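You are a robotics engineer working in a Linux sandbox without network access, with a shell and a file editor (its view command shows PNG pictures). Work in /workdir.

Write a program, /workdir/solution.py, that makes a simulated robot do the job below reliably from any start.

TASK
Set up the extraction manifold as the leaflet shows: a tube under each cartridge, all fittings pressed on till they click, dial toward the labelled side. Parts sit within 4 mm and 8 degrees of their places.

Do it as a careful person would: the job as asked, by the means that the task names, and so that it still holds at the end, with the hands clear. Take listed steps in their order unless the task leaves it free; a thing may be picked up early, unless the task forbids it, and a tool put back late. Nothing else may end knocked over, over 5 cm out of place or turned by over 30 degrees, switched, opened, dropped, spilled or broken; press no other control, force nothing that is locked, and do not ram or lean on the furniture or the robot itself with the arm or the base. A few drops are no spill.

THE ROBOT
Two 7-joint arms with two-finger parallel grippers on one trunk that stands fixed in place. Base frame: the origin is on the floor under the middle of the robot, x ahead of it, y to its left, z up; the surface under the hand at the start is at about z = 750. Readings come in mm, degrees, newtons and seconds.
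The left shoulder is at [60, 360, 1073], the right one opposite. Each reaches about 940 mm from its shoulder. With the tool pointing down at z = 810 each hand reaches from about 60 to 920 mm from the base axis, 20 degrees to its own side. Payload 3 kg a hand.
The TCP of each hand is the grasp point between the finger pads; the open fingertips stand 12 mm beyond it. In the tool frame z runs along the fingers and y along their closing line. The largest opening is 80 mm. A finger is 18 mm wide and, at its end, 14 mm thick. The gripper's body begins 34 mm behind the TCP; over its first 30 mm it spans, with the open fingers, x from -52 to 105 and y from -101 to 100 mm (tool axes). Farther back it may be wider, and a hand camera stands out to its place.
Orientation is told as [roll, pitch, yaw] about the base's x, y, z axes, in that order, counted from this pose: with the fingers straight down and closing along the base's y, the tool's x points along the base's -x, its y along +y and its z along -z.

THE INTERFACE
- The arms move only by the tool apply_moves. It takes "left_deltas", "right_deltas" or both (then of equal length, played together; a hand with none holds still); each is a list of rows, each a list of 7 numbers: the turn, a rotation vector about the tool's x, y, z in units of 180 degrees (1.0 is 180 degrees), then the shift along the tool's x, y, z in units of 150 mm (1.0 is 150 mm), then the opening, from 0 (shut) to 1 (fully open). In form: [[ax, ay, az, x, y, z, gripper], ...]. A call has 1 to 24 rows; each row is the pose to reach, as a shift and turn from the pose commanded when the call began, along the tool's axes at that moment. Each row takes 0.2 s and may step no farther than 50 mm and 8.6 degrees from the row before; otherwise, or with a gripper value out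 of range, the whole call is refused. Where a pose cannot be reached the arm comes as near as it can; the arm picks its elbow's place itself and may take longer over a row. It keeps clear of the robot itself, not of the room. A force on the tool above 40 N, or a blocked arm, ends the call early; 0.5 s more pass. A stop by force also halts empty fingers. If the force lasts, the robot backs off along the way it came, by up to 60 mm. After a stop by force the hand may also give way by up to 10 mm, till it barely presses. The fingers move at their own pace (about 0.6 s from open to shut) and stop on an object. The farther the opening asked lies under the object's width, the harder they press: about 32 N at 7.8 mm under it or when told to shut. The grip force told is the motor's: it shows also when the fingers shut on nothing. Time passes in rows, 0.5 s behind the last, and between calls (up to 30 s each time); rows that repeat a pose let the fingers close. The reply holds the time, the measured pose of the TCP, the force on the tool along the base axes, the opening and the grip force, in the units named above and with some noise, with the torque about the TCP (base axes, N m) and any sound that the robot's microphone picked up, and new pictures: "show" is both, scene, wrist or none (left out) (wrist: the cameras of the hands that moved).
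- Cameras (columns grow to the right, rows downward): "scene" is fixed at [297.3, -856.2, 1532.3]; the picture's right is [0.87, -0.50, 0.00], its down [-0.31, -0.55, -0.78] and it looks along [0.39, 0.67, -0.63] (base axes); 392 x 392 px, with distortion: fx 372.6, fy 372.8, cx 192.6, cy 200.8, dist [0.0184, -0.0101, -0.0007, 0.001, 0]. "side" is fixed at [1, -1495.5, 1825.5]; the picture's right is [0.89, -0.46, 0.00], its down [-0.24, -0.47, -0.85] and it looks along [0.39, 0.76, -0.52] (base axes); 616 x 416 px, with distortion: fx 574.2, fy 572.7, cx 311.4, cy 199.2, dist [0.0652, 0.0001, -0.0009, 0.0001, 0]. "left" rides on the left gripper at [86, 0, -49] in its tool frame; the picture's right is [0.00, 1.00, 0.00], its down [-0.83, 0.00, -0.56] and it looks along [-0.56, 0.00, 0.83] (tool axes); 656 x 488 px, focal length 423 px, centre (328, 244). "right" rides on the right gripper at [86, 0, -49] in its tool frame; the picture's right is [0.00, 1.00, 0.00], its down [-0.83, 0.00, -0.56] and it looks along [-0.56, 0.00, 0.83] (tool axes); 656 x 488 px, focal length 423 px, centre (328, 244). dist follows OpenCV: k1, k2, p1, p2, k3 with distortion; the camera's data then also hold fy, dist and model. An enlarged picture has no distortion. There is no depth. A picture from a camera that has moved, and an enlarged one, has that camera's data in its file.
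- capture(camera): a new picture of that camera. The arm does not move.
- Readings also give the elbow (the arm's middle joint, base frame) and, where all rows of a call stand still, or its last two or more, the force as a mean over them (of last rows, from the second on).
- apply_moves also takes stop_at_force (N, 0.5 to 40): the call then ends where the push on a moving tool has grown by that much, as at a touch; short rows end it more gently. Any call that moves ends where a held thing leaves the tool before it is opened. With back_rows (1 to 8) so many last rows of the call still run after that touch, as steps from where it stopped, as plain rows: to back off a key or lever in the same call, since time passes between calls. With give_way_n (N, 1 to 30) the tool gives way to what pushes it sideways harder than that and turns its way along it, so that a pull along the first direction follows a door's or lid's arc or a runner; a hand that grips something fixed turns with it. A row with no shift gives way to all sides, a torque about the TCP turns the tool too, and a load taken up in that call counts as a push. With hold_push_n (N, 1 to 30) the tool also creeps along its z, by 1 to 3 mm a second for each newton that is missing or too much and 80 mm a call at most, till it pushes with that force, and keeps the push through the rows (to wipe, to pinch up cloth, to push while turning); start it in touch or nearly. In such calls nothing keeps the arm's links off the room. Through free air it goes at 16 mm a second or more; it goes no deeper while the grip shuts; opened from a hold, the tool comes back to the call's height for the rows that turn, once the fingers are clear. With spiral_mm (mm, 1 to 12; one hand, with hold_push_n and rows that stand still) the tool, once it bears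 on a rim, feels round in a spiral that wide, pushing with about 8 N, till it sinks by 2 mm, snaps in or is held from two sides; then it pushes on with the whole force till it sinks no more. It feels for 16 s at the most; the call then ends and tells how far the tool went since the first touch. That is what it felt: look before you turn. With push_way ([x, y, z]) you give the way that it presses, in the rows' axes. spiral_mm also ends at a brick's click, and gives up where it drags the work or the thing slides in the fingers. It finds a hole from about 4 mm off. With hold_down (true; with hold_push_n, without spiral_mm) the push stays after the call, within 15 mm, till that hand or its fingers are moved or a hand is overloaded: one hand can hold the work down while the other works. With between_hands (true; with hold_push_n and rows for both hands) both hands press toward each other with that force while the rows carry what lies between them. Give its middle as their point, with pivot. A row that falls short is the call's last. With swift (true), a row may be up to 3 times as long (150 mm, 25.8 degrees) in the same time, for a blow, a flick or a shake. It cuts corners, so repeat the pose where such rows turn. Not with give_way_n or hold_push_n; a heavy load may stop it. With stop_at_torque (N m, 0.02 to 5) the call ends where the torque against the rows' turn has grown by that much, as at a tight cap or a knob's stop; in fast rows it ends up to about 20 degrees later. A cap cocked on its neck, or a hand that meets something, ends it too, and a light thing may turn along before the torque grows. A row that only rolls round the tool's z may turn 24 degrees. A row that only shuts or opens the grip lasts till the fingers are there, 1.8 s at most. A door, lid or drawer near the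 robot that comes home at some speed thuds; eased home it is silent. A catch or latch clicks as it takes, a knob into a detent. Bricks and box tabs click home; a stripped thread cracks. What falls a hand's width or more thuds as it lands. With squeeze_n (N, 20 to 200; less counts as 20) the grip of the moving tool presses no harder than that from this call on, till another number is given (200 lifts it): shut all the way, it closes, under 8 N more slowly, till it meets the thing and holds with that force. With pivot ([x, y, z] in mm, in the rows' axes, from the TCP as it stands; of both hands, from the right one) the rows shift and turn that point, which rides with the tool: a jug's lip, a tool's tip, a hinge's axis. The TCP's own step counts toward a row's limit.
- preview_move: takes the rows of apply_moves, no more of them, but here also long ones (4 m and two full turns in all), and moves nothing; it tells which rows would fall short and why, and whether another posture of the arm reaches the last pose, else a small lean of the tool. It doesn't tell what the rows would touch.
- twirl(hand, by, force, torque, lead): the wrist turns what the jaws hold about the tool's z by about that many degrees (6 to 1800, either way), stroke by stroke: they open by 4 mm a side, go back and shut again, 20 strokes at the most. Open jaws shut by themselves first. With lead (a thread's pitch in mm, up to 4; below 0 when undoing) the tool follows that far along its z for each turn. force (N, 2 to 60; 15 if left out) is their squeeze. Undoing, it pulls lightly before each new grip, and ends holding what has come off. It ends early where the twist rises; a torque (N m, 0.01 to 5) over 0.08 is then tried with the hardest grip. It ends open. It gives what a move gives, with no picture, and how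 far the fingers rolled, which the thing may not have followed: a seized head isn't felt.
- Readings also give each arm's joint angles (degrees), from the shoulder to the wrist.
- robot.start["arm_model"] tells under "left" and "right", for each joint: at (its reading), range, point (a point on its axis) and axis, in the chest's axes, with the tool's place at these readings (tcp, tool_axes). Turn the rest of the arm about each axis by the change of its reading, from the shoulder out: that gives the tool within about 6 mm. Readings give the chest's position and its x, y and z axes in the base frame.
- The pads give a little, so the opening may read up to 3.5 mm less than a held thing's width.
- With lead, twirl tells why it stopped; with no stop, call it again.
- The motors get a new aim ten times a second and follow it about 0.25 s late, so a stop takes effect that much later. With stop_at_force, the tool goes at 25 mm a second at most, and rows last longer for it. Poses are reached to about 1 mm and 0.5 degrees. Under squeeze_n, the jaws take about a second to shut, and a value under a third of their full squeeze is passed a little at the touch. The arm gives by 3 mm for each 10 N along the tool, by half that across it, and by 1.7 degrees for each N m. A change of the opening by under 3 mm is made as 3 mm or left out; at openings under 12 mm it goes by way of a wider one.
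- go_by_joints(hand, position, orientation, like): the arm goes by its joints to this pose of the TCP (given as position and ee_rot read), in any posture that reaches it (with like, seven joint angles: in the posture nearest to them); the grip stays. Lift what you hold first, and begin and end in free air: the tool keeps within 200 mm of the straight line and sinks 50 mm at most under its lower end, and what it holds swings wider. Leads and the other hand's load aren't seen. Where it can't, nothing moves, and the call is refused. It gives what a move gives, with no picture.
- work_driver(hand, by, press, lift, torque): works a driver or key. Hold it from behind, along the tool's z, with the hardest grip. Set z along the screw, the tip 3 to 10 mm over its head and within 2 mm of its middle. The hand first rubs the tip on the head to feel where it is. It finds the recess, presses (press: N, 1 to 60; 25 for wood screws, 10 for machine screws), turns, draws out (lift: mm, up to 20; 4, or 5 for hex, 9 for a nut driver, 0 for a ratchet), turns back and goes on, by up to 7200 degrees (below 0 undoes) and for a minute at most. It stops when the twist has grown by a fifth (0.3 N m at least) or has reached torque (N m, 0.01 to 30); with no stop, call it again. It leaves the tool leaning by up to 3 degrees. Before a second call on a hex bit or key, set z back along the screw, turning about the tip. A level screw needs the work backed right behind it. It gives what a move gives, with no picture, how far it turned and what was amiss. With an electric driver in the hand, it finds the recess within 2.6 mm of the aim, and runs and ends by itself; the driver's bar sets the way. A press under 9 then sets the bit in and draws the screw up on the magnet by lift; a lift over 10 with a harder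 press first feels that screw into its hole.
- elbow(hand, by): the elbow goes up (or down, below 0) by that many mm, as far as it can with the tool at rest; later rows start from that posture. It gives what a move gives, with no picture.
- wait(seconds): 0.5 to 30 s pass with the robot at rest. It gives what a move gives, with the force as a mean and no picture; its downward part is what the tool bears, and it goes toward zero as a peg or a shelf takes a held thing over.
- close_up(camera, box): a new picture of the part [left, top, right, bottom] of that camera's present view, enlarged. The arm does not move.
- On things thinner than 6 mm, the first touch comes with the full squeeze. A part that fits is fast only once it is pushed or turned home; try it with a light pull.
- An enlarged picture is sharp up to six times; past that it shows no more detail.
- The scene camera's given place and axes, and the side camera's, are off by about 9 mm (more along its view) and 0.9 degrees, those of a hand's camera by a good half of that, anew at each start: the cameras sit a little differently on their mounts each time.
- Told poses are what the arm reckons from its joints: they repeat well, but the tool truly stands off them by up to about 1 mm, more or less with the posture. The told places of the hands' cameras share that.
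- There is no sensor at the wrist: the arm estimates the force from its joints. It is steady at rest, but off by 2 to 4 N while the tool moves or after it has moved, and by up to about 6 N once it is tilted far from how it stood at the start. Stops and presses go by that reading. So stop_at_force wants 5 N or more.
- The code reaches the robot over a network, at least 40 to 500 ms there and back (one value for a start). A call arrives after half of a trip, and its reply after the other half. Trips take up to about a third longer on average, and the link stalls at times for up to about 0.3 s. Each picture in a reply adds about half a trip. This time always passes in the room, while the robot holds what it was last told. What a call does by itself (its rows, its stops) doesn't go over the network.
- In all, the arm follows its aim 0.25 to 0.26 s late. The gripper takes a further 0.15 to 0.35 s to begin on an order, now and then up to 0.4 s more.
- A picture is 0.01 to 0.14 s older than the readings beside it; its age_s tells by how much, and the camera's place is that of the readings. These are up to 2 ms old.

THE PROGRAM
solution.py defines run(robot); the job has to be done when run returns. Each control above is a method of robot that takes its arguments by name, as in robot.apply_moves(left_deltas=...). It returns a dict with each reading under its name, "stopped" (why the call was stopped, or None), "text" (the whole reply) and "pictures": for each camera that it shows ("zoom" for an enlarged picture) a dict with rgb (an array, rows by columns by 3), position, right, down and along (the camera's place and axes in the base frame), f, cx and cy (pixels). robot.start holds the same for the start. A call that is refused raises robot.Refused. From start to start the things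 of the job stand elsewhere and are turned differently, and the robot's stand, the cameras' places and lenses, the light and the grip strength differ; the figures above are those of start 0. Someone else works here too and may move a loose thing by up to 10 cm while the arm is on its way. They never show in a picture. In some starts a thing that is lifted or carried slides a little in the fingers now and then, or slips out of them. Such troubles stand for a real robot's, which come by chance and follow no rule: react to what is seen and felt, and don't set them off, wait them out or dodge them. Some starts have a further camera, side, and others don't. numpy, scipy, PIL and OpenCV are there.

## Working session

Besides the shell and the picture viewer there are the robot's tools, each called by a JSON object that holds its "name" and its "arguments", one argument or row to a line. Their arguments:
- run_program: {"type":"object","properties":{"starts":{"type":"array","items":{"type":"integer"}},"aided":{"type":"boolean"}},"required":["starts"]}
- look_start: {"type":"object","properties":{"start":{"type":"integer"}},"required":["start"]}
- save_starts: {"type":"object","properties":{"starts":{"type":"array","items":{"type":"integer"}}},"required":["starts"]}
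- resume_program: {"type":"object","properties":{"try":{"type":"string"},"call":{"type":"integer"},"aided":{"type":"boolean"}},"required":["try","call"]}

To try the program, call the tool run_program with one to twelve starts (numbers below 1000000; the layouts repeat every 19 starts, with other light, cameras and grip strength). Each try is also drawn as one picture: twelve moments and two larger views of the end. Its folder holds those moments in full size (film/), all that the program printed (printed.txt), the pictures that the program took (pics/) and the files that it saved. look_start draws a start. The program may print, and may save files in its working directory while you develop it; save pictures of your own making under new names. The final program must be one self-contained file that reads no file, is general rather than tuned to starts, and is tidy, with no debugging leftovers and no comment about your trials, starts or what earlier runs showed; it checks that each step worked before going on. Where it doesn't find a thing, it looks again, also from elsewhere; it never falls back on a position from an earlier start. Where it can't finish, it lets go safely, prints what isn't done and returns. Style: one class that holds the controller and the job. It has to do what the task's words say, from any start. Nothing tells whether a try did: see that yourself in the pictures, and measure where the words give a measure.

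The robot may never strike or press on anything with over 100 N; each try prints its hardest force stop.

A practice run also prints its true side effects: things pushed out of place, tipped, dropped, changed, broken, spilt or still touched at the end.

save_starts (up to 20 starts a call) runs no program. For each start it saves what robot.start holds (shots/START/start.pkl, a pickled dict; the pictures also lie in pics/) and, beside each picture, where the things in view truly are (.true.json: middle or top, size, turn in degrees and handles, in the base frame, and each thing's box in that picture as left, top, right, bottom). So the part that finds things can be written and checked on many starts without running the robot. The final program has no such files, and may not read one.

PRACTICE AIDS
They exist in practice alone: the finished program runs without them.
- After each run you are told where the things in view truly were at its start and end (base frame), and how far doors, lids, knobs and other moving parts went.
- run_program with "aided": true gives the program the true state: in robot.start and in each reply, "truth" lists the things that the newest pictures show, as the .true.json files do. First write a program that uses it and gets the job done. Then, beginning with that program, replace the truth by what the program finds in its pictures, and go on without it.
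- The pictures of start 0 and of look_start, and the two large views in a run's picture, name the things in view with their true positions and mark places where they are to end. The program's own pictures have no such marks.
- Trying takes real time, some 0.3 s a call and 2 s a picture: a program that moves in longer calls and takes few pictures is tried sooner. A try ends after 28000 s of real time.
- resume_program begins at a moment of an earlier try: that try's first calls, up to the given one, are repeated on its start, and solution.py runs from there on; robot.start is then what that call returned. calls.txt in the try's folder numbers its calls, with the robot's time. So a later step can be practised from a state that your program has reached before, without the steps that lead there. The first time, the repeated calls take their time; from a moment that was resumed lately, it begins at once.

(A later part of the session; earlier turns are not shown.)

{"name": "run_program", "arguments": {
  "starts": [213,214,215,216,217,218,219,220,221,222,223,224]
}}

```text
start 213: the program ran to its end; ended at 1053 s after 655 calls; force stops 0; side effects: none; picture: runs/032_start213/film.png
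truly, at the start (base frame, mm): glass manifold tank middle [566.0, -205.0, 811.0], turned -90.0 degrees; white tube carrier middle [467.0, -526.0, 805.0], turned -93.0 degrees; white manifold lid middle [582.0, -532.0, 775.0], turned -93.0 degrees; amber test tube middle [596.0, 194.0, 804.0], turned -90.0 degrees; amber test tube middle [596.0, 152.0, 804.0], turned -90.0 degrees; amber test tube middle [596.0, 110.0, 804.0], turned -90.0 degrees; amber test tube middle [596.0, 68.0, 804.0], turned -90.0 degrees; amber test tube middle [596.0, 26.0, 804.0], turned -90.0 degrees; blue stopcock middle [385.0, 25.0, 755.0], turned 14.0 degrees; green sorbent cartridge middle [369.0, 78.0, 759.0], turned 30.0 degrees; blue stopcock middle [379.0, 143.0, 755.0], turned -44.0 degrees; green sorbent cartridge middle [443.0, 236.0, 759.0], turned -153.0 degrees; blue stopcock middle [418.0, -73.0, 755.0], turned 18.0 degrees; green sorbent cartridge middle [530.0, 110.0, 792.0], turned -90.0 degrees; blue stopcock middle [481.0, -91.0, 755.0], turned 164.0 degrees; green sorbent cartridge middle [530.0, 68.0, 792.0], turned -90.0 degrees
truly, at the end (base frame, mm): glass manifold tank middle [567.0, -204.0, 811.0], turned -90.0 degrees; white tube carrier middle [567.0, -217.0, 809.0], turned -90.0 degrees; white manifold lid middle [568.0, -215.0, 885.0], turned -90.0 degrees; amber test tube middle [567.0, -271.0, 812.0], turned -90.0 degrees; amber test tube middle [567.0, -243.0, 812.0], turned -90.0 degrees; amber test tube middle [568.0, -193.0, 812.0], turned -90.0 degrees; amber test tube middle [568.0, -165.0, 812.0], turned -90.0 degrees; amber test tube middle [568.0, -137.0, 812.0], turned -75.0 degrees; blue stopcock middle [564.0, -267.0, 902.0], turned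 -91.0 degrees; green sorbent cartridge middle [568.0, -189.0, 950.0], turned 109.0 degrees; blue stopcock middle [564.0, -189.0, 902.0], turned -94.0 degrees; green sorbent cartridge middle [568.0, -267.0, 950.0], turned -77.0 degrees; blue stopcock middle [564.0, -239.0, 902.0], turned -94.0 degrees; green sorbent cartridge middle [568.0, -239.0, 950.0], turned -171.0 degrees; blue stopcock middle [564.0, -133.0, 902.0], turned -91.0 degrees; green sorbent cartridge middle [568.0, -161.0, 950.0], turned -94.0 degrees
TROUBLE step 12 call 377 the plug was missed
TROUBLE step 12 call 401 the right arm does not get there
TROUBLE step 12 call 422 the right arm does not get there
DONE t1053

start 214: the program ran to its end; ended at 1160 s after 607 calls; force stops 0; side effects: none; picture: runs/032_start214/film.png
truly, at the start (base frame, mm): glass manifold tank middle [617.0, -87.0, 811.0], turned -94.0 degrees; white tube carrier middle [525.0, -395.0, 805.0], turned -95.0 degrees; white manifold lid middle [639.0, -404.0, 775.0], turned -95.0 degrees; amber test tube middle [646.0, 294.0, 804.0], turned -90.0 degrees; amber test tube middle [646.0, 252.0, 804.0], turned -90.0 degrees; amber test tube middle [646.0, 210.0, 804.0], turned -90.0 degrees; amber test tube middle [646.0, 168.0, 804.0], turned -90.0 degrees; amber test tube middle [646.0, 126.0, 804.0], turned -90.0 degrees; blue stopcock middle [446.0, 257.0, 755.0], turned 95.0 degrees; green sorbent cartridge middle [607.0, 350.0, 759.0], turned -165.0 degrees; blue stopcock middle [395.0, 185.0, 755.0], turned 167.0 degrees; green sorbent cartridge middle [442.0, 87.0, 759.0], turned -49.0 degrees; blue stopcock middle [445.0, -15.0, 755.0], turned 14.0 degrees; green sorbent cartridge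 middle [580.0, 210.0, 792.0], turned -90.0 degrees; blue stopcock middle [465.0, 129.0, 755.0], turned -17.0 degrees; green sorbent cartridge middle [580.0, 168.0, 792.0], turned -90.0 degrees
truly, at the end (base frame, mm): glass manifold tank middle [618.0, -87.0, 811.0], turned -94.0 degrees; white tube carrier middle [618.0, -97.0, 809.0], turned -94.0 degrees; white manifold lid middle [618.0, -97.0, 885.0], turned -94.0 degrees; amber test tube middle [614.0, -149.0, 812.0], turned -109.0 degrees; amber test tube middle [616.0, -122.0, 812.0], turned -139.0 degrees; amber test tube middle [620.0, -72.0, 812.0], turned -108.0 degrees; amber test tube middle [622.0, -44.0, 812.0], turned -95.0 degrees; amber test tube middle [624.0, -17.0, 812.0], turned -94.0 degrees; blue stopcock middle [610.0, -150.0, 902.0], turned -94.0 degrees; green sorbent cartridge middle [616.0, -123.0, 950.0], turned 58.0 degrees; blue stopcock middle [620.0, -16.0, 902.0], turned -94.0 degrees; green sorbent cartridge middle [619.0, -72.0, 950.0], turned 82.0 degrees; blue stopcock middle [616.0, -72.0, 902.0], turned -95.0 degrees; green sorbent cartridge middle [613.0, -151.0, 950.0], turned -125.0 degrees; blue stopcock middle [612.0, -122.0, 903.0], turned -95.0 degrees; green sorbent cartridge middle [622.0, -44.0, 950.0], turned -98.0 degrees
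TROUBLE step 0 call 28 the plug was missed
DONE t1160

start 215: the program ran to its end; ended at 1097 s after 542 calls; force stops 0; side effects: none; picture: runs/032_start215/film.png
truly, at the start (base frame, mm): glass manifold tank middle [623.0, -220.0, 811.0], turned -94.0 degrees; white tube carrier middle [516.0, -510.0, 805.0], turned -90.0 degrees; white manifold lid middle [631.0, -509.0, 775.0], turned -90.0 degrees; amber test tube middle [646.0, 194.0, 804.0], turned -90.0 degrees; amber test tube middle [646.0, 152.0, 804.0], turned -90.0 degrees; amber test tube middle [646.0, 110.0, 804.0], turned -90.0 degrees; amber test tube middle [646.0, 68.0, 804.0], turned -90.0 degrees; amber test tube middle [646.0, 26.0, 804.0], turned -90.0 degrees; blue stopcock middle [424.0, 232.0, 755.0], turned -141.0 degrees; green sorbent cartridge middle [626.0, 273.0, 759.0], turned 165.0 degrees; blue stopcock middle [493.0, 262.0, 755.0], turned 131.0 degrees; green sorbent cartridge middle [439.0, -203.0, 759.0], turned -167.0 degrees; blue stopcock middle [436.0, 160.0, 755.0], turned -20.0 degrees; green sorbent cartridge middle [580.0, 110.0, 792.0], turned -90.0 degrees; blue stopcock middle [553.0, 272.0, 755.0], turned -88.0 degrees; green sorbent cartridge middle [580.0, 68.0, 792.0], turned -90.0 degrees
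truly, at the end (base frame, mm): glass manifold tank middle [624.0, -220.0, 811.0], turned -94.0 degrees; white tube carrier middle [625.0, -233.0, 809.0], turned -94.0 degrees; white manifold lid middle [625.0, -231.0, 885.0], turned -94.0 degrees; amber test tube middle [620.0, -286.0, 812.0], turned -79.0 degrees; amber test tube middle [623.0, -258.0, 812.0], turned -94.0 degrees; amber test tube middle [627.0, -208.0, 812.0], turned -111.0 degrees; amber test tube middle [628.0, -180.0, 812.0], turned -125.0 degrees; amber test tube middle [630.0, -153.0, 812.0], turned -79.0 degrees; blue stopcock middle [623.0, -206.0, 903.0], turned -92.0 degrees; green sorbent cartridge middle [623.0, -255.0, 950.0], turned -109.0 degrees; blue stopcock middle [620.0, -255.0, 902.0], turned -91.0 degrees; green sorbent cartridge middle [627.0, -206.0, 950.0], turned 71.0 degrees; blue stopcock middle [625.0, -178.0, 902.0], turned -88.0 degrees; green sorbent cartridge middle [621.0, -283.0, 950.0], turned -50.0 degrees; blue stopcock middle [618.0, -283.0, 902.0], turned -94.0 degrees; green sorbent cartridge middle [628.0, -178.0, 950.0], turned -105.0 degrees
DONE t1097

start 216: the program ran to its end; ended at 1198 s after 686 calls; force stops 0; side effects: none; picture: runs/032_start216/film.png
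truly, at the start (base frame, mm): glass manifold tank middle [720.0, -273.0, 811.0], turned -90.0 degrees; white tube carrier middle [635.0, -558.0, 805.0], turned -88.0 degrees; white manifold lid middle [750.0, -553.0, 775.0], turned -88.0 degrees; amber test tube middle [746.0, 144.0, 804.0], turned -90.0 degrees; amber test tube middle [746.0, 102.0, 804.0], turned -90.0 degrees; amber test tube middle [746.0, 60.0, 804.0], turned -90.0 degrees; amber test tube middle [746.0, 18.0, 804.0], turned -90.0 degrees; amber test tube middle [746.0, -24.0, 804.0], turned -90.0 degrees; blue stopcock middle [673.0, 233.0, 755.0], turned 140.0 degrees; green sorbent cartridge middle [553.0, -25.0, 763.0], turned -172.0 degrees; blue stopcock middle [529.0, 159.0, 755.0], turned -148.0 degrees; green sorbent cartridge middle [550.0, 225.0, 759.0], turned -41.0 degrees; blue stopcock middle [596.0, -266.0, 755.0], turned 101.0 degrees; green sorbent cartridge middle [680.0, 60.0, 792.0], turned -90.0 degrees; blue stopcock middle [613.0, -207.0, 755.0], turned 36.0 degrees; green sorbent cartridge middle [680.0, 18.0, 792.0], turned -90.0 degrees
truly, at the end (base frame, mm): glass manifold tank middle [721.0, -273.0, 811.0], turned -90.0 degrees; white tube carrier middle [722.0, -285.0, 809.0], turned -90.0 degrees; white manifold lid middle [722.0, -283.0, 885.0], turned -90.0 degrees; amber test tube middle [721.0, -339.0, 812.0], turned -60.0 degrees; amber test tube middle [721.0, -311.0, 812.0], turned -60.0 degrees; amber test tube middle [721.0, -260.0, 812.0], turned 135.0 degrees; amber test tube middle [721.0, -233.0, 812.0], turned -76.0 degrees; amber test tube middle [722.0, -205.0, 812.0], turned -75.0 degrees; blue stopcock middle [719.0, -336.0, 903.0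], turned -89.0 degrees; green sorbent cartridge middle [722.0, -258.0, 950.0], turned -77.0 degrees; blue stopcock middle [719.0, -308.0, 902.0], turned -90.0 degrees; green sorbent cartridge middle [722.0, -308.0, 950.0], turned 135.0 degrees; blue stopcock middle [719.0, -230.0, 902.0], turned -89.0 degrees; green sorbent cartridge middle [723.0, -335.0, 950.0], turned -61.0 degrees; blue stopcock middle [719.0, -202.0, 902.0], turned -91.0 degrees; green sorbent cartridge middle [722.0, -230.0, 950.0], turned -106.0 degrees
TROUBLE step 0 call 38 a thing has slipped out of the jaws
TROUBLE step 18 call 559 a thing has slipped out of the jaws
TROUBLE step 18 call 577 no gauge is to be seen
TROUBLE step 18 call 593 no gauge is to be seen
TROUBLE step 18 call 611 no gauge is to be seen
TROUBLE step 18 call 629 no gauge is to be seen
TROUBLE step 18 call 647 no gauge is to be seen
TROUBLE step 18 call 665 no gauge is to be seen
TROUBLE step 18 call 683 no gauge is to be seen
FAILED gave up step 18 t1198

start 217: the program ran to its end; ended at 1205 s after 597 calls; force stops 0; side effects: none; picture: runs/032_start217/film.png
truly, at the start (base frame, mm): glass manifold tank middle [770.0, -250.0, 811.0], turned -90.0 degrees; white tube carrier middle [661.0, -550.0, 805.0], turned -92.0 degrees; white manifold lid middle [776.0, -555.0, 775.0], turned -92.0 degrees; amber test tube middle [796.0, 144.0, 804.0], turned -90.0 degrees; amber test tube middle [796.0, 102.0, 804.0], turned -90.0 degrees; amber test tube middle [796.0, 60.0, 804.0], turned -90.0 degrees; amber test tube middle [796.0, 18.0, 804.0], turned -90.0 degrees; amber test tube middle [796.0, -24.0, 804.0], turned -90.0 degrees; blue stopcock middle [559.0, 95.0, 755.0], turned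 129.0 degrees; green sorbent cartridge middle [629.0, -211.0, 759.0], turned 63.0 degrees; blue stopcock middle [647.0, -307.0, 755.0], turned 17.0 degrees; green sorbent cartridge middle [755.0, 208.0, 759.0], turned 151.0 degrees; blue stopcock middle [593.0, -42.0, 755.0], turned 75.0 degrees; green sorbent cartridge middle [730.0, 60.0, 792.0], turned -90.0 degrees; blue stopcock middle [685.0, 198.0, 755.0], turned -148.0 degrees; green sorbent cartridge middle [730.0, 18.0, 792.0], turned -90.0 degrees
truly, at the end (base frame, mm): glass manifold tank middle [754.0, -252.0, 811.0], turned -90.0 degrees; white tube carrier middle [755.0, -264.0, 809.0], turned -90.0 degrees; white manifold lid middle [755.0, -264.0, 885.0], turned -90.0 degrees; amber test tube middle [755.0, -318.0, 812.0], turned -32.0 degrees; amber test tube middle [754.0, -290.0, 812.0], turned -45.0 degrees; amber test tube middle [756.0, -238.0, 812.0], turned 150.0 degrees; amber test tube middle [756.0, -212.0, 812.0], turned -60.0 degrees; amber test tube middle [755.0, -183.0, 812.0], turned -59.0 degrees; blue stopcock middle [752.0, -317.0, 903.0], turned -89.0 degrees; green sorbent cartridge middle [755.0, -317.0, 950.0], turned -165.0 degrees; blue stopcock middle [752.0, -183.0, 902.0], turned -90.0 degrees; green sorbent cartridge middle [755.0, -288.0, 950.0], turned 155.0 degrees; blue stopcock middle [752.0, -289.0, 902.0], turned -90.0 degrees; green sorbent cartridge middle [755.0, -239.0, 950.0], turned -75.0 degrees; blue stopcock middle [752.0, -211.0, 902.0], turned -89.0 degrees; green sorbent cartridge middle [756.0, -211.0, 950.0], turned -105.0 degrees
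DONE t1204

start 218: the program ran to its end; ended at 1135 s after 672 calls; force stops 0; side effects: none; picture: runs/032_start218/film.png
truly, at the start (base frame, mm): glass manifold tank middle [668.0, -291.0, 811.0], turned -93.0 degrees; white tube carrier middle [582.0, -645.0, 805.0], turned -71.0 degrees; white manifold lid middle [691.0, -607.0, 775.0], turned -71.0 degrees; amber test tube middle [696.0, 94.0, 804.0], turned -90.0 degrees; amber test tube middle [696.0, 52.0, 804.0], turned -90.0 degrees; amber test tube middle [696.0, 10.0, 804.0], turned -90.0 degrees; amber test tube middle [696.0, -32.0, 804.0], turned -90.0 degrees; amber test tube middle [696.0, -74.0, 804.0], turned -90.0 degrees; blue stopcock middle [646.0, 182.0, 755.0], turned -161.0 degrees; green sorbent cartridge middle [509.0, -31.0, 763.0], turned 70.0 degrees; blue stopcock middle [582.0, 149.0, 755.0], turned -47.0 degrees; green sorbent cartridge middle [502.0, 122.0, 759.0], turned 21.0 degrees; blue stopcock middle [495.0, -51.0, 755.0], turned -91.0 degrees; green sorbent cartridge middle [630.0, 10.0, 792.0], turned -90.0 degrees; blue stopcock middle [478.0, -106.0, 755.0], turned 157.0 degrees; green sorbent cartridge middle [630.0, -32.0, 792.0], turned -90.0 degrees
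truly, at the end (base frame, mm): glass manifold tank middle [645.0, -342.0, 811.0], turned -93.0 degrees; white tube carrier middle [645.0, -354.0, 809.0], turned -92.0 degrees; white manifold lid middle [646.0, -353.0, 885.0], turned -93.0 degrees; amber test tube middle [643.0, -407.0, 812.0], turned -93.0 degrees; amber test tube middle [644.0, -379.0, 812.0], turned -77.0 degrees; amber test tube middle [646.0, -329.0, 812.0], turned -92.0 degrees; amber test tube middle [648.0, -301.0, 812.0], turned -78.0 degrees; amber test tube middle [648.0, -274.0, 812.0], turned -78.0 degrees; blue stopcock middle [645.0, -299.0, 902.0], turned -93.0 degrees; green sorbent cartridge middle [647.0, -327.0, 950.0], turned -63.0 degrees; blue stopcock middle [641.0, -377.0, 903.0], turned -92.0 degrees; green sorbent cartridge middle [645.0, -377.0, 950.0], turned 148.0 degrees; blue stopcock middle [640.0, -405.0, 903.0], turned -94.0 degrees; green sorbent cartridge middle [644.0, -405.0, 950.0], turned 55.0 degrees; blue stopcock middle [644.0, -327.0, 902.0], turned -92.0 degrees; green sorbent cartridge middle [648.0, -299.0, 950.0], turned -110.0 degrees
TROUBLE step 0 call 72 the tank is not where it was
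DONE t1135

start 219: the program ran to its end; ended at 1588 s after 785 calls; force stops 0; side effects: none; picture: runs/032_start219/film.png
truly, at the start (base frame, mm): glass manifold tank middle [667.0, -257.0, 811.0], turned -81.0 degrees; white tube carrier middle [586.0, -568.0, 805.0], turned -85.0 degrees; white manifold lid middle [700.0, -558.0, 775.0], turned -85.0 degrees; amber test tube middle [696.0, 144.0, 804.0], turned -90.0 degrees; amber test tube middle [696.0, 102.0, 804.0], turned -90.0 degrees; amber test tube middle [696.0, 60.0, 804.0], turned -90.0 degrees; amber test tube middle [696.0, 18.0, 804.0], turned -90.0 degrees; amber test tube middle [696.0, -24.0, 804.0], turned -90.0 degrees; blue stopcock middle [474.0, 43.0, 755.0], turned -148.0 degrees; green sorbent cartridge middle [479.0, -154.0, 759.0], turned 1.0 degrees; blue stopcock middle [498.0, -239.0, 755.0], turned 18.0 degrees; green sorbent cartridge middle [647.0, -102.0, 759.0], turned -2.0 degrees; blue stopcock middle [563.0, -234.0, 755.0], turned 54.0 degrees; green sorbent cartridge middle [630.0, 60.0, 792.0], turned -90.0 degrees; blue stopcock middle [541.0, -120.0, 755.0], turned 160.0 degrees; green sorbent cartridge middle [630.0, 18.0, 792.0], turned -90.0 degrees
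truly, at the end (base frame, mm): glass manifold tank middle [668.0, -257.0, 811.0], turned -81.0 degrees; white tube carrier middle [669.0, -269.0, 809.0], turned -81.0 degrees; white manifold lid middle [670.0, -268.0, 885.0], turned -81.0 degrees; amber test tube middle [678.0, -322.0, 812.0], turned 146.0 degrees; amber test tube middle [673.0, -294.0, 812.0], turned -66.0 degrees; amber test tube middle [666.0, -243.0, 812.0], turned 129.0 degrees; amber test tube middle [661.0, -217.0, 812.0], turned -66.0 degrees; amber test tube middle [657.0, -189.0, 812.0], turned -65.0 degrees; blue stopcock middle [659.0, -216.0, 902.0], turned -83.0 degrees; green sorbent cartridge middle [674.0, -293.0, 950.0], turned 173.0 degrees; blue stopcock middle [670.0, -293.0, 902.0], turned -79.0 degrees; green sorbent cartridge middle [678.0, -320.0, 950.0], turned 172.0 degrees; blue stopcock middle [654.0, -189.0, 902.0], turned -79.0 degrees; green sorbent cartridge middle [666.0, -243.0, 950.0], turned -39.0 degrees; blue stopcock middle [663.0, -244.0, 902.0], turned -82.0 degrees; green sorbent cartridge middle [662.0, -215.0, 950.0], turned -101.0 degrees
TROUBLE step 0 call 163 the cartridge is not where it should be
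TROUBLE step 5 call 300 a thing has slipped out of the jaws
TROUBLE step 12 call 628 the plug does not go in
DONE t1587

start 220: the program ran to its end; ended at 1105 s after 598 calls; force stops 0; side effects: none; picture: runs/032_start220/film.png
truly, at the start (base frame, mm): glass manifold tank middle [618.0, -150.0, 811.0], turned -91.0 degrees; white tube carrier middle [531.0, -450.0, 805.0], turned -90.0 degrees; white manifold lid middle [645.0, -451.0, 775.0], turned -90.0 degrees; amber test tube middle [646.0, 244.0, 804.0], turned -90.0 degrees; amber test tube middle [646.0, 202.0, 804.0], turned -90.0 degrees; amber test tube middle [646.0, 160.0, 804.0], turned -90.0 degrees; amber test tube middle [646.0, 118.0, 804.0], turned -90.0 degrees; amber test tube middle [646.0, 76.0, 804.0], turned -90.0 degrees; blue stopcock middle [445.0, 190.0, 755.0], turned -44.0 degrees; green sorbent cartridge middle [617.0, 324.0, 759.0], turned -25.0 degrees; blue stopcock middle [434.0, 8.0, 755.0], turned 113.0 degrees; green sorbent cartridge middle [556.0, 297.0, 759.0], turned 135.0 degrees; blue stopcock middle [467.0, -155.0, 755.0], turned -173.0 degrees; green sorbent cartridge middle [580.0, 160.0, 792.0], turned -90.0 degrees; blue stopcock middle [529.0, -48.0, 755.0], turned 69.0 degrees; green sorbent cartridge middle [580.0, 118.0, 792.0], turned -90.0 degrees
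truly, at the end (base frame, mm): glass manifold tank middle [619.0, -149.0, 811.0], turned -92.0 degrees; white tube carrier middle [619.0, -161.0, 809.0], turned -92.0 degrees; white manifold lid middle [620.0, -160.0, 885.0], turned -92.0 degrees; amber test tube middle [617.0, -213.0, 812.0], turned -74.0 degrees; amber test tube middle [618.0, -186.0, 812.0], turned -61.0 degrees; amber test tube middle [619.0, -136.0, 812.0], turned -138.0 degrees; amber test tube middle [620.0, -108.0, 812.0], turned -92.0 degrees; amber test tube middle [621.0, -81.0, 812.0], turned -77.0 degrees; blue stopcock middle [616.0, -185.0, 902.0], turned -89.0 degrees; green sorbent cartridge middle [619.0, -185.0, 950.0], turned 44.0 degrees; blue stopcock middle [615.0, -213.0, 902.0], turned -93.0 degrees; green sorbent cartridge middle [621.0, -135.0, 950.0], turned 12.0 degrees; blue stopcock middle [619.0, -79.0, 902.0], turned -92.0 degrees; green sorbent cartridge middle [618.0, -213.0, 950.0], turned -140.0 degrees; blue stopcock middle [617.0, -135.0, 902.0], turned -93.0 degrees; green sorbent cartridge middle [621.0, -107.0, 950.0], turned -109.0 degrees
DONE t1105

start 221: the program ran to its end; ended at 1207 s after 644 calls; force stops 0; side effects: none; picture: runs/032_start221/film.png
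truly, at the start (base frame, mm): glass manifold tank middle [575.0, -106.0, 811.0], turned -93.0 degrees; white tube carrier middle [483.0, -391.0, 805.0], turned -90.0 degrees; white manifold lid middle [598.0, -392.0, 775.0], turned -90.0 degrees; amber test tube middle [596.0, 294.0, 804.0], turned -90.0 degrees; amber test tube middle [596.0, 252.0, 804.0], turned -90.0 degrees; amber test tube middle [596.0, 210.0, 804.0], turned -90.0 degrees; amber test tube middle [596.0, 168.0, 804.0], turned -90.0 degrees; amber test tube middle [596.0, 126.0, 804.0], turned -90.0 degrees; blue stopcock middle [382.0, 210.0, 755.0], turned 67.0 degrees; green sorbent cartridge middle [378.0, -31.0, 759.0], turned -72.0 degrees; blue stopcock middle [522.0, 32.0, 755.0], turned -91.0 degrees; green sorbent cartridge middle [385.0, 308.0, 759.0], turned 90.0 degrees; blue stopcock middle [418.0, 180.0, 757.0], turned -171.0 degrees; green sorbent cartridge middle [530.0, 210.0, 792.0], turned -90.0 degrees; blue stopcock middle [482.0, -100.0, 755.0], turned 103.0 degrees; green sorbent cartridge middle [530.0, 168.0, 792.0], turned -90.0 degrees
truly, at the end (base frame, mm): glass manifold tank middle [575.0, -106.0, 811.0], turned -93.0 degrees; white tube carrier middle [574.0, -118.0, 809.0], turned -92.0 degrees; white manifold lid middle [575.0, -117.0, 885.0], turned -93.0 degrees; amber test tube middle [571.0, -170.0, 812.0], turned -108.0 degrees; amber test tube middle [573.0, -142.0, 812.0], turned -137.0 degrees; amber test tube middle [575.0, -93.0, 812.0], turned -108.0 degrees; amber test tube middle [576.0, -65.0, 812.0], turned -93.0 degrees; amber test tube middle [577.0, -37.0, 812.0], turned -93.0 degrees; blue stopcock middle [569.0, -170.0, 902.0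], turned -92.0 degrees; green sorbent cartridge middle [577.0, -92.0, 950.0], turned 149.0 degrees; blue stopcock middle [576.0, -36.0, 902.0], turned -93.0 degrees; green sorbent cartridge middle [574.0, -142.0, 950.0], turned 41.0 degrees; blue stopcock middle [571.0, -142.0, 902.0], turned -94.0 degrees; green sorbent cartridge middle [573.0, -170.0, 950.0], turned -168.0 degrees; blue stopcock middle [574.0, -64.0, 902.0], turned -91.0 degrees; green sorbent cartridge middle [578.0, -64.0, 950.0], turned -108.0 degrees
TROUBLE step 0 call 23 the stopcock is not where it should be
DONE t1206

start 222: the program ran to its end; ended at 1034 s after 594 calls; force stops 0; side effects: none; picture: runs/032_start222/film.png
truly, at the start (base frame, mm): glass manifold tank middle [674.0, -219.0, 811.0], turned -88.0 degrees; white tube carrier middle [588.0, -498.0, 805.0], turned -94.0 degrees; white manifold lid middle [703.0, -505.0, 775.0], turned -94.0 degrees; amber test tube middle [696.0, 194.0, 804.0], turned -90.0 degrees; amber test tube middle [696.0, 152.0, 804.0], turned -90.0 degrees; amber test tube middle [696.0, 110.0, 804.0], turned -90.0 degrees; amber test tube middle [696.0, 68.0, 804.0], turned -90.0 degrees; amber test tube middle [696.0, 26.0, 804.0], turned -90.0 degrees; blue stopcock middle [512.0, -98.0, 755.0], turned 178.0 degrees; green sorbent cartridge middle [508.0, -195.0, 759.0], turned -97.0 degrees; blue stopcock middle [498.0, -10.0, 755.0], turned 47.0 degrees; green sorbent cartridge middle [499.0, 83.0, 759.0], turned -106.0 degrees; blue stopcock middle [479.0, -63.0, 755.0], turned 24.0 degrees; green sorbent cartridge middle [630.0, 110.0, 792.0], turned -90.0 degrees; blue stopcock middle [485.0, 168.0,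 755.0], turned 28.0 degrees; green sorbent cartridge middle [630.0, 68.0, 792.0], turned -90.0 degrees
truly, at the end (base frame, mm): glass manifold tank middle [675.0, -219.0, 811.0], turned -88.0 degrees; white tube carrier middle [676.0, -232.0, 809.0], turned -88.0 degrees; white manifold lid middle [676.0, -229.0, 885.0], turned -88.0 degrees; amber test tube middle [677.0, -285.0, 812.0], turned -41.0 degrees; amber test tube middle [677.0, -257.0, 812.0], turned -43.0 degrees; amber test tube middle [675.0, -207.0, 812.0], turned -134.0 degrees; amber test tube middle [674.0, -180.0, 812.0], turned -73.0 degrees; amber test tube middle [673.0, -151.0, 812.0], turned -73.0 degrees; blue stopcock middle [671.0, -176.0, 902.0], turned -86.0 degrees; green sorbent cartridge middle [675.0, -204.0, 950.0], turned 121.0 degrees; blue stopcock middle [674.0, -254.0, 903.0], turned -89.0 degrees; green sorbent cartridge middle [677.0, -253.0, 950.0], turned 121.0 degrees; blue stopcock middle [672.0, -204.0, 902.0], turned -87.0 degrees; green sorbent cartridge middle [679.0, -281.0, 950.0], turned -58.0 degrees; blue stopcock middle [675.0, -282.0, 903.0], turned -85.0 degrees; green sorbent cartridge middle [675.0, -176.0, 950.0], turned -87.0 degrees
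TROUBLE step 15 call 471 the cartridge is not where it should be
DONE t1034

start 223: the program ran to its end; ended at 1334 s after 712 calls; force stops 1, the hardest at 40 N; side effects: none; picture: runs/032_start223/film.png
truly, at the start (base frame, mm): glass manifold tank middle [772.0, -152.0, 811.0], turned -92.0 degrees; white tube carrier middle [687.0, -478.0, 805.0], turned -68.0 degrees; white manifold lid middle [794.0, -435.0, 775.0], turned -68.0 degrees; amber test tube middle [796.0, 244.0, 804.0], turned -90.0 degrees; amber test tube middle [796.0, 202.0, 804.0], turned -90.0 degrees; amber test tube middle [796.0, 160.0, 804.0], turned -90.0 degrees; amber test tube middle [796.0, 118.0, 804.0], turned -90.0 degrees; amber test tube middle [796.0, 76.0, 804.0], turned -90.0 degrees; blue stopcock middle [709.0, 312.0, 755.0], turned -177.0 degrees; green sorbent cartridge middle [616.0, 250.0, 759.0], turned -106.0 degrees; blue stopcock middle [641.0, 344.0, 755.0], turned 148.0 degrees; green sorbent cartridge middle [747.0, -1.0, 759.0], turned -114.0 degrees; blue stopcock middle [655.0, -28.0, 755.0], turned -1.0 degrees; green sorbent cartridge middle [730.0, 160.0, 792.0], turned -90.0 degrees; blue stopcock middle [626.0, -172.0, 755.0], turned 46.0 degrees; green sorbent cartridge middle [730.0, 118.0, 792.0], turned -90.0 degrees
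truly, at the end (base frame, mm): glass manifold tank middle [737.0, -159.0, 811.0], turned -92.0 degrees; white tube carrier middle [736.0, -172.0, 809.0], turned -92.0 degrees; white manifold lid middle [738.0, -169.0, 885.0], turned -92.0 degrees; amber test tube middle [734.0, -226.0, 812.0], turned -78.0 degrees; amber test tube middle [735.0, -198.0, 812.0], turned -76.0 degrees; amber test tube middle [737.0, -146.0, 812.0], turned -78.0 degrees; amber test tube middle [739.0, -119.0, 812.0], turned -109.0 degrees; amber test tube middle [739.0, -91.0, 812.0], turned -109.0 degrees; blue stopcock middle [733.0, -194.0, 903.0], turned -93.0 degrees; green sorbent cartridge middle [736.0, -222.0, 950.0], turned 68.0 degrees; blue stopcock middle [733.0, -222.0, 903.0], turned -92.0 degrees; green sorbent cartridge middle [737.0, -194.0, 950.0], turned 117.0 degrees; blue stopcock middle [736.0, -116.0, 902.0], turned -93.0 degrees; green sorbent cartridge middle [738.0, -144.0, 950.0], turned -64.0 degrees; blue stopcock middle [737.0, -88.0, 902.0], turned -93.0 degrees; green sorbent cartridge middle [739.0, -116.0, 950.0], turned -78.0 degrees
DONE t1334

start 224: the program ran to its end; ended at 1118 s after 643 calls; force stops 0; side effects: none; picture: runs/032_start224/film.png
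truly, at the start (base frame, mm): glass manifold tank middle [624.0, -101.0, 811.0], turned -96.0 degrees; white tube carrier middle [533.0, -401.0, 805.0], turned -81.0 degrees; white manifold lid middle [646.0, -382.0, 775.0], turned -81.0 degrees; amber test tube middle [646.0, 294.0, 804.0], turned -90.0 degrees; amber test tube middle [646.0, 252.0, 804.0], turned -90.0 degrees; amber test tube middle [646.0, 210.0, 804.0], turned -90.0 degrees; amber test tube middle [646.0, 168.0, 804.0], turned -90.0 degrees; amber test tube middle [646.0, 126.0, 804.0], turned -90.0 degrees; blue stopcock middle [505.0, -28.0, 755.0], turned -38.0 degrees; green sorbent cartridge middle [400.0, 271.0, 757.0], turned 103.0 degrees; blue stopcock middle [412.0, 93.0, 755.0], turned -15.0 degrees; green sorbent cartridge middle [582.0, 360.0, 759.0], turned -21.0 degrees; blue stopcock middle [443.0, -82.0, 755.0], turned 155.0 degrees; green sorbent cartridge middle [580.0, 210.0, 792.0], turned -90.0 degrees; blue stopcock middle [510.0, -200.0, 755.0], turned 63.0 degrees; green sorbent cartridge middle [580.0, 168.0, 792.0], turned -90.0 degrees
truly, at the end (base frame, mm): glass manifold tank middle [624.0, -101.0, 811.0], turned -96.0 degrees; white tube carrier middle [623.0, -112.0, 809.0], turned -96.0 degrees; white manifold lid middle [623.0, -113.0, 885.0], turned -96.0 degrees; amber test tube middle [617.0, -164.0, 812.0], turned -112.0 degrees; amber test tube middle [621.0, -136.0, 812.0], turned -143.0 degrees; amber test tube middle [626.0, -87.0, 812.0], turned -111.0 degrees; amber test tube middle [630.0, -60.0, 812.0], turned -96.0 degrees; amber test tube middle [632.0, -32.0, 812.0], turned -96.0 degrees; blue stopcock middle [622.0, -88.0, 902.0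], turned -95.0 degrees; green sorbent cartridge middle [626.0, -88.0, 950.0], turned -107.0 degrees; blue stopcock middle [617.0, -137.0, 902.0], turned -96.0 degrees; green sorbent cartridge middle [620.0, -138.0, 950.0], turned 69.0 degrees; blue stopcock middle [614.0, -165.0, 903.0], turned -100.0 degrees; green sorbent cartridge middle [617.0, -164.0, 950.0], turned -146.0 degrees; blue stopcock middle [628.0, -32.0, 902.0], turned -97.0 degrees; green sorbent cartridge middle [629.0, -60.0, 950.0], turned -113.0 degrees
TROUBLE step 9 call 251 a thing has slipped out of the jaws
TROUBLE step 11 call 384 a thing has slipped out of the jaws
DONE t1118
```

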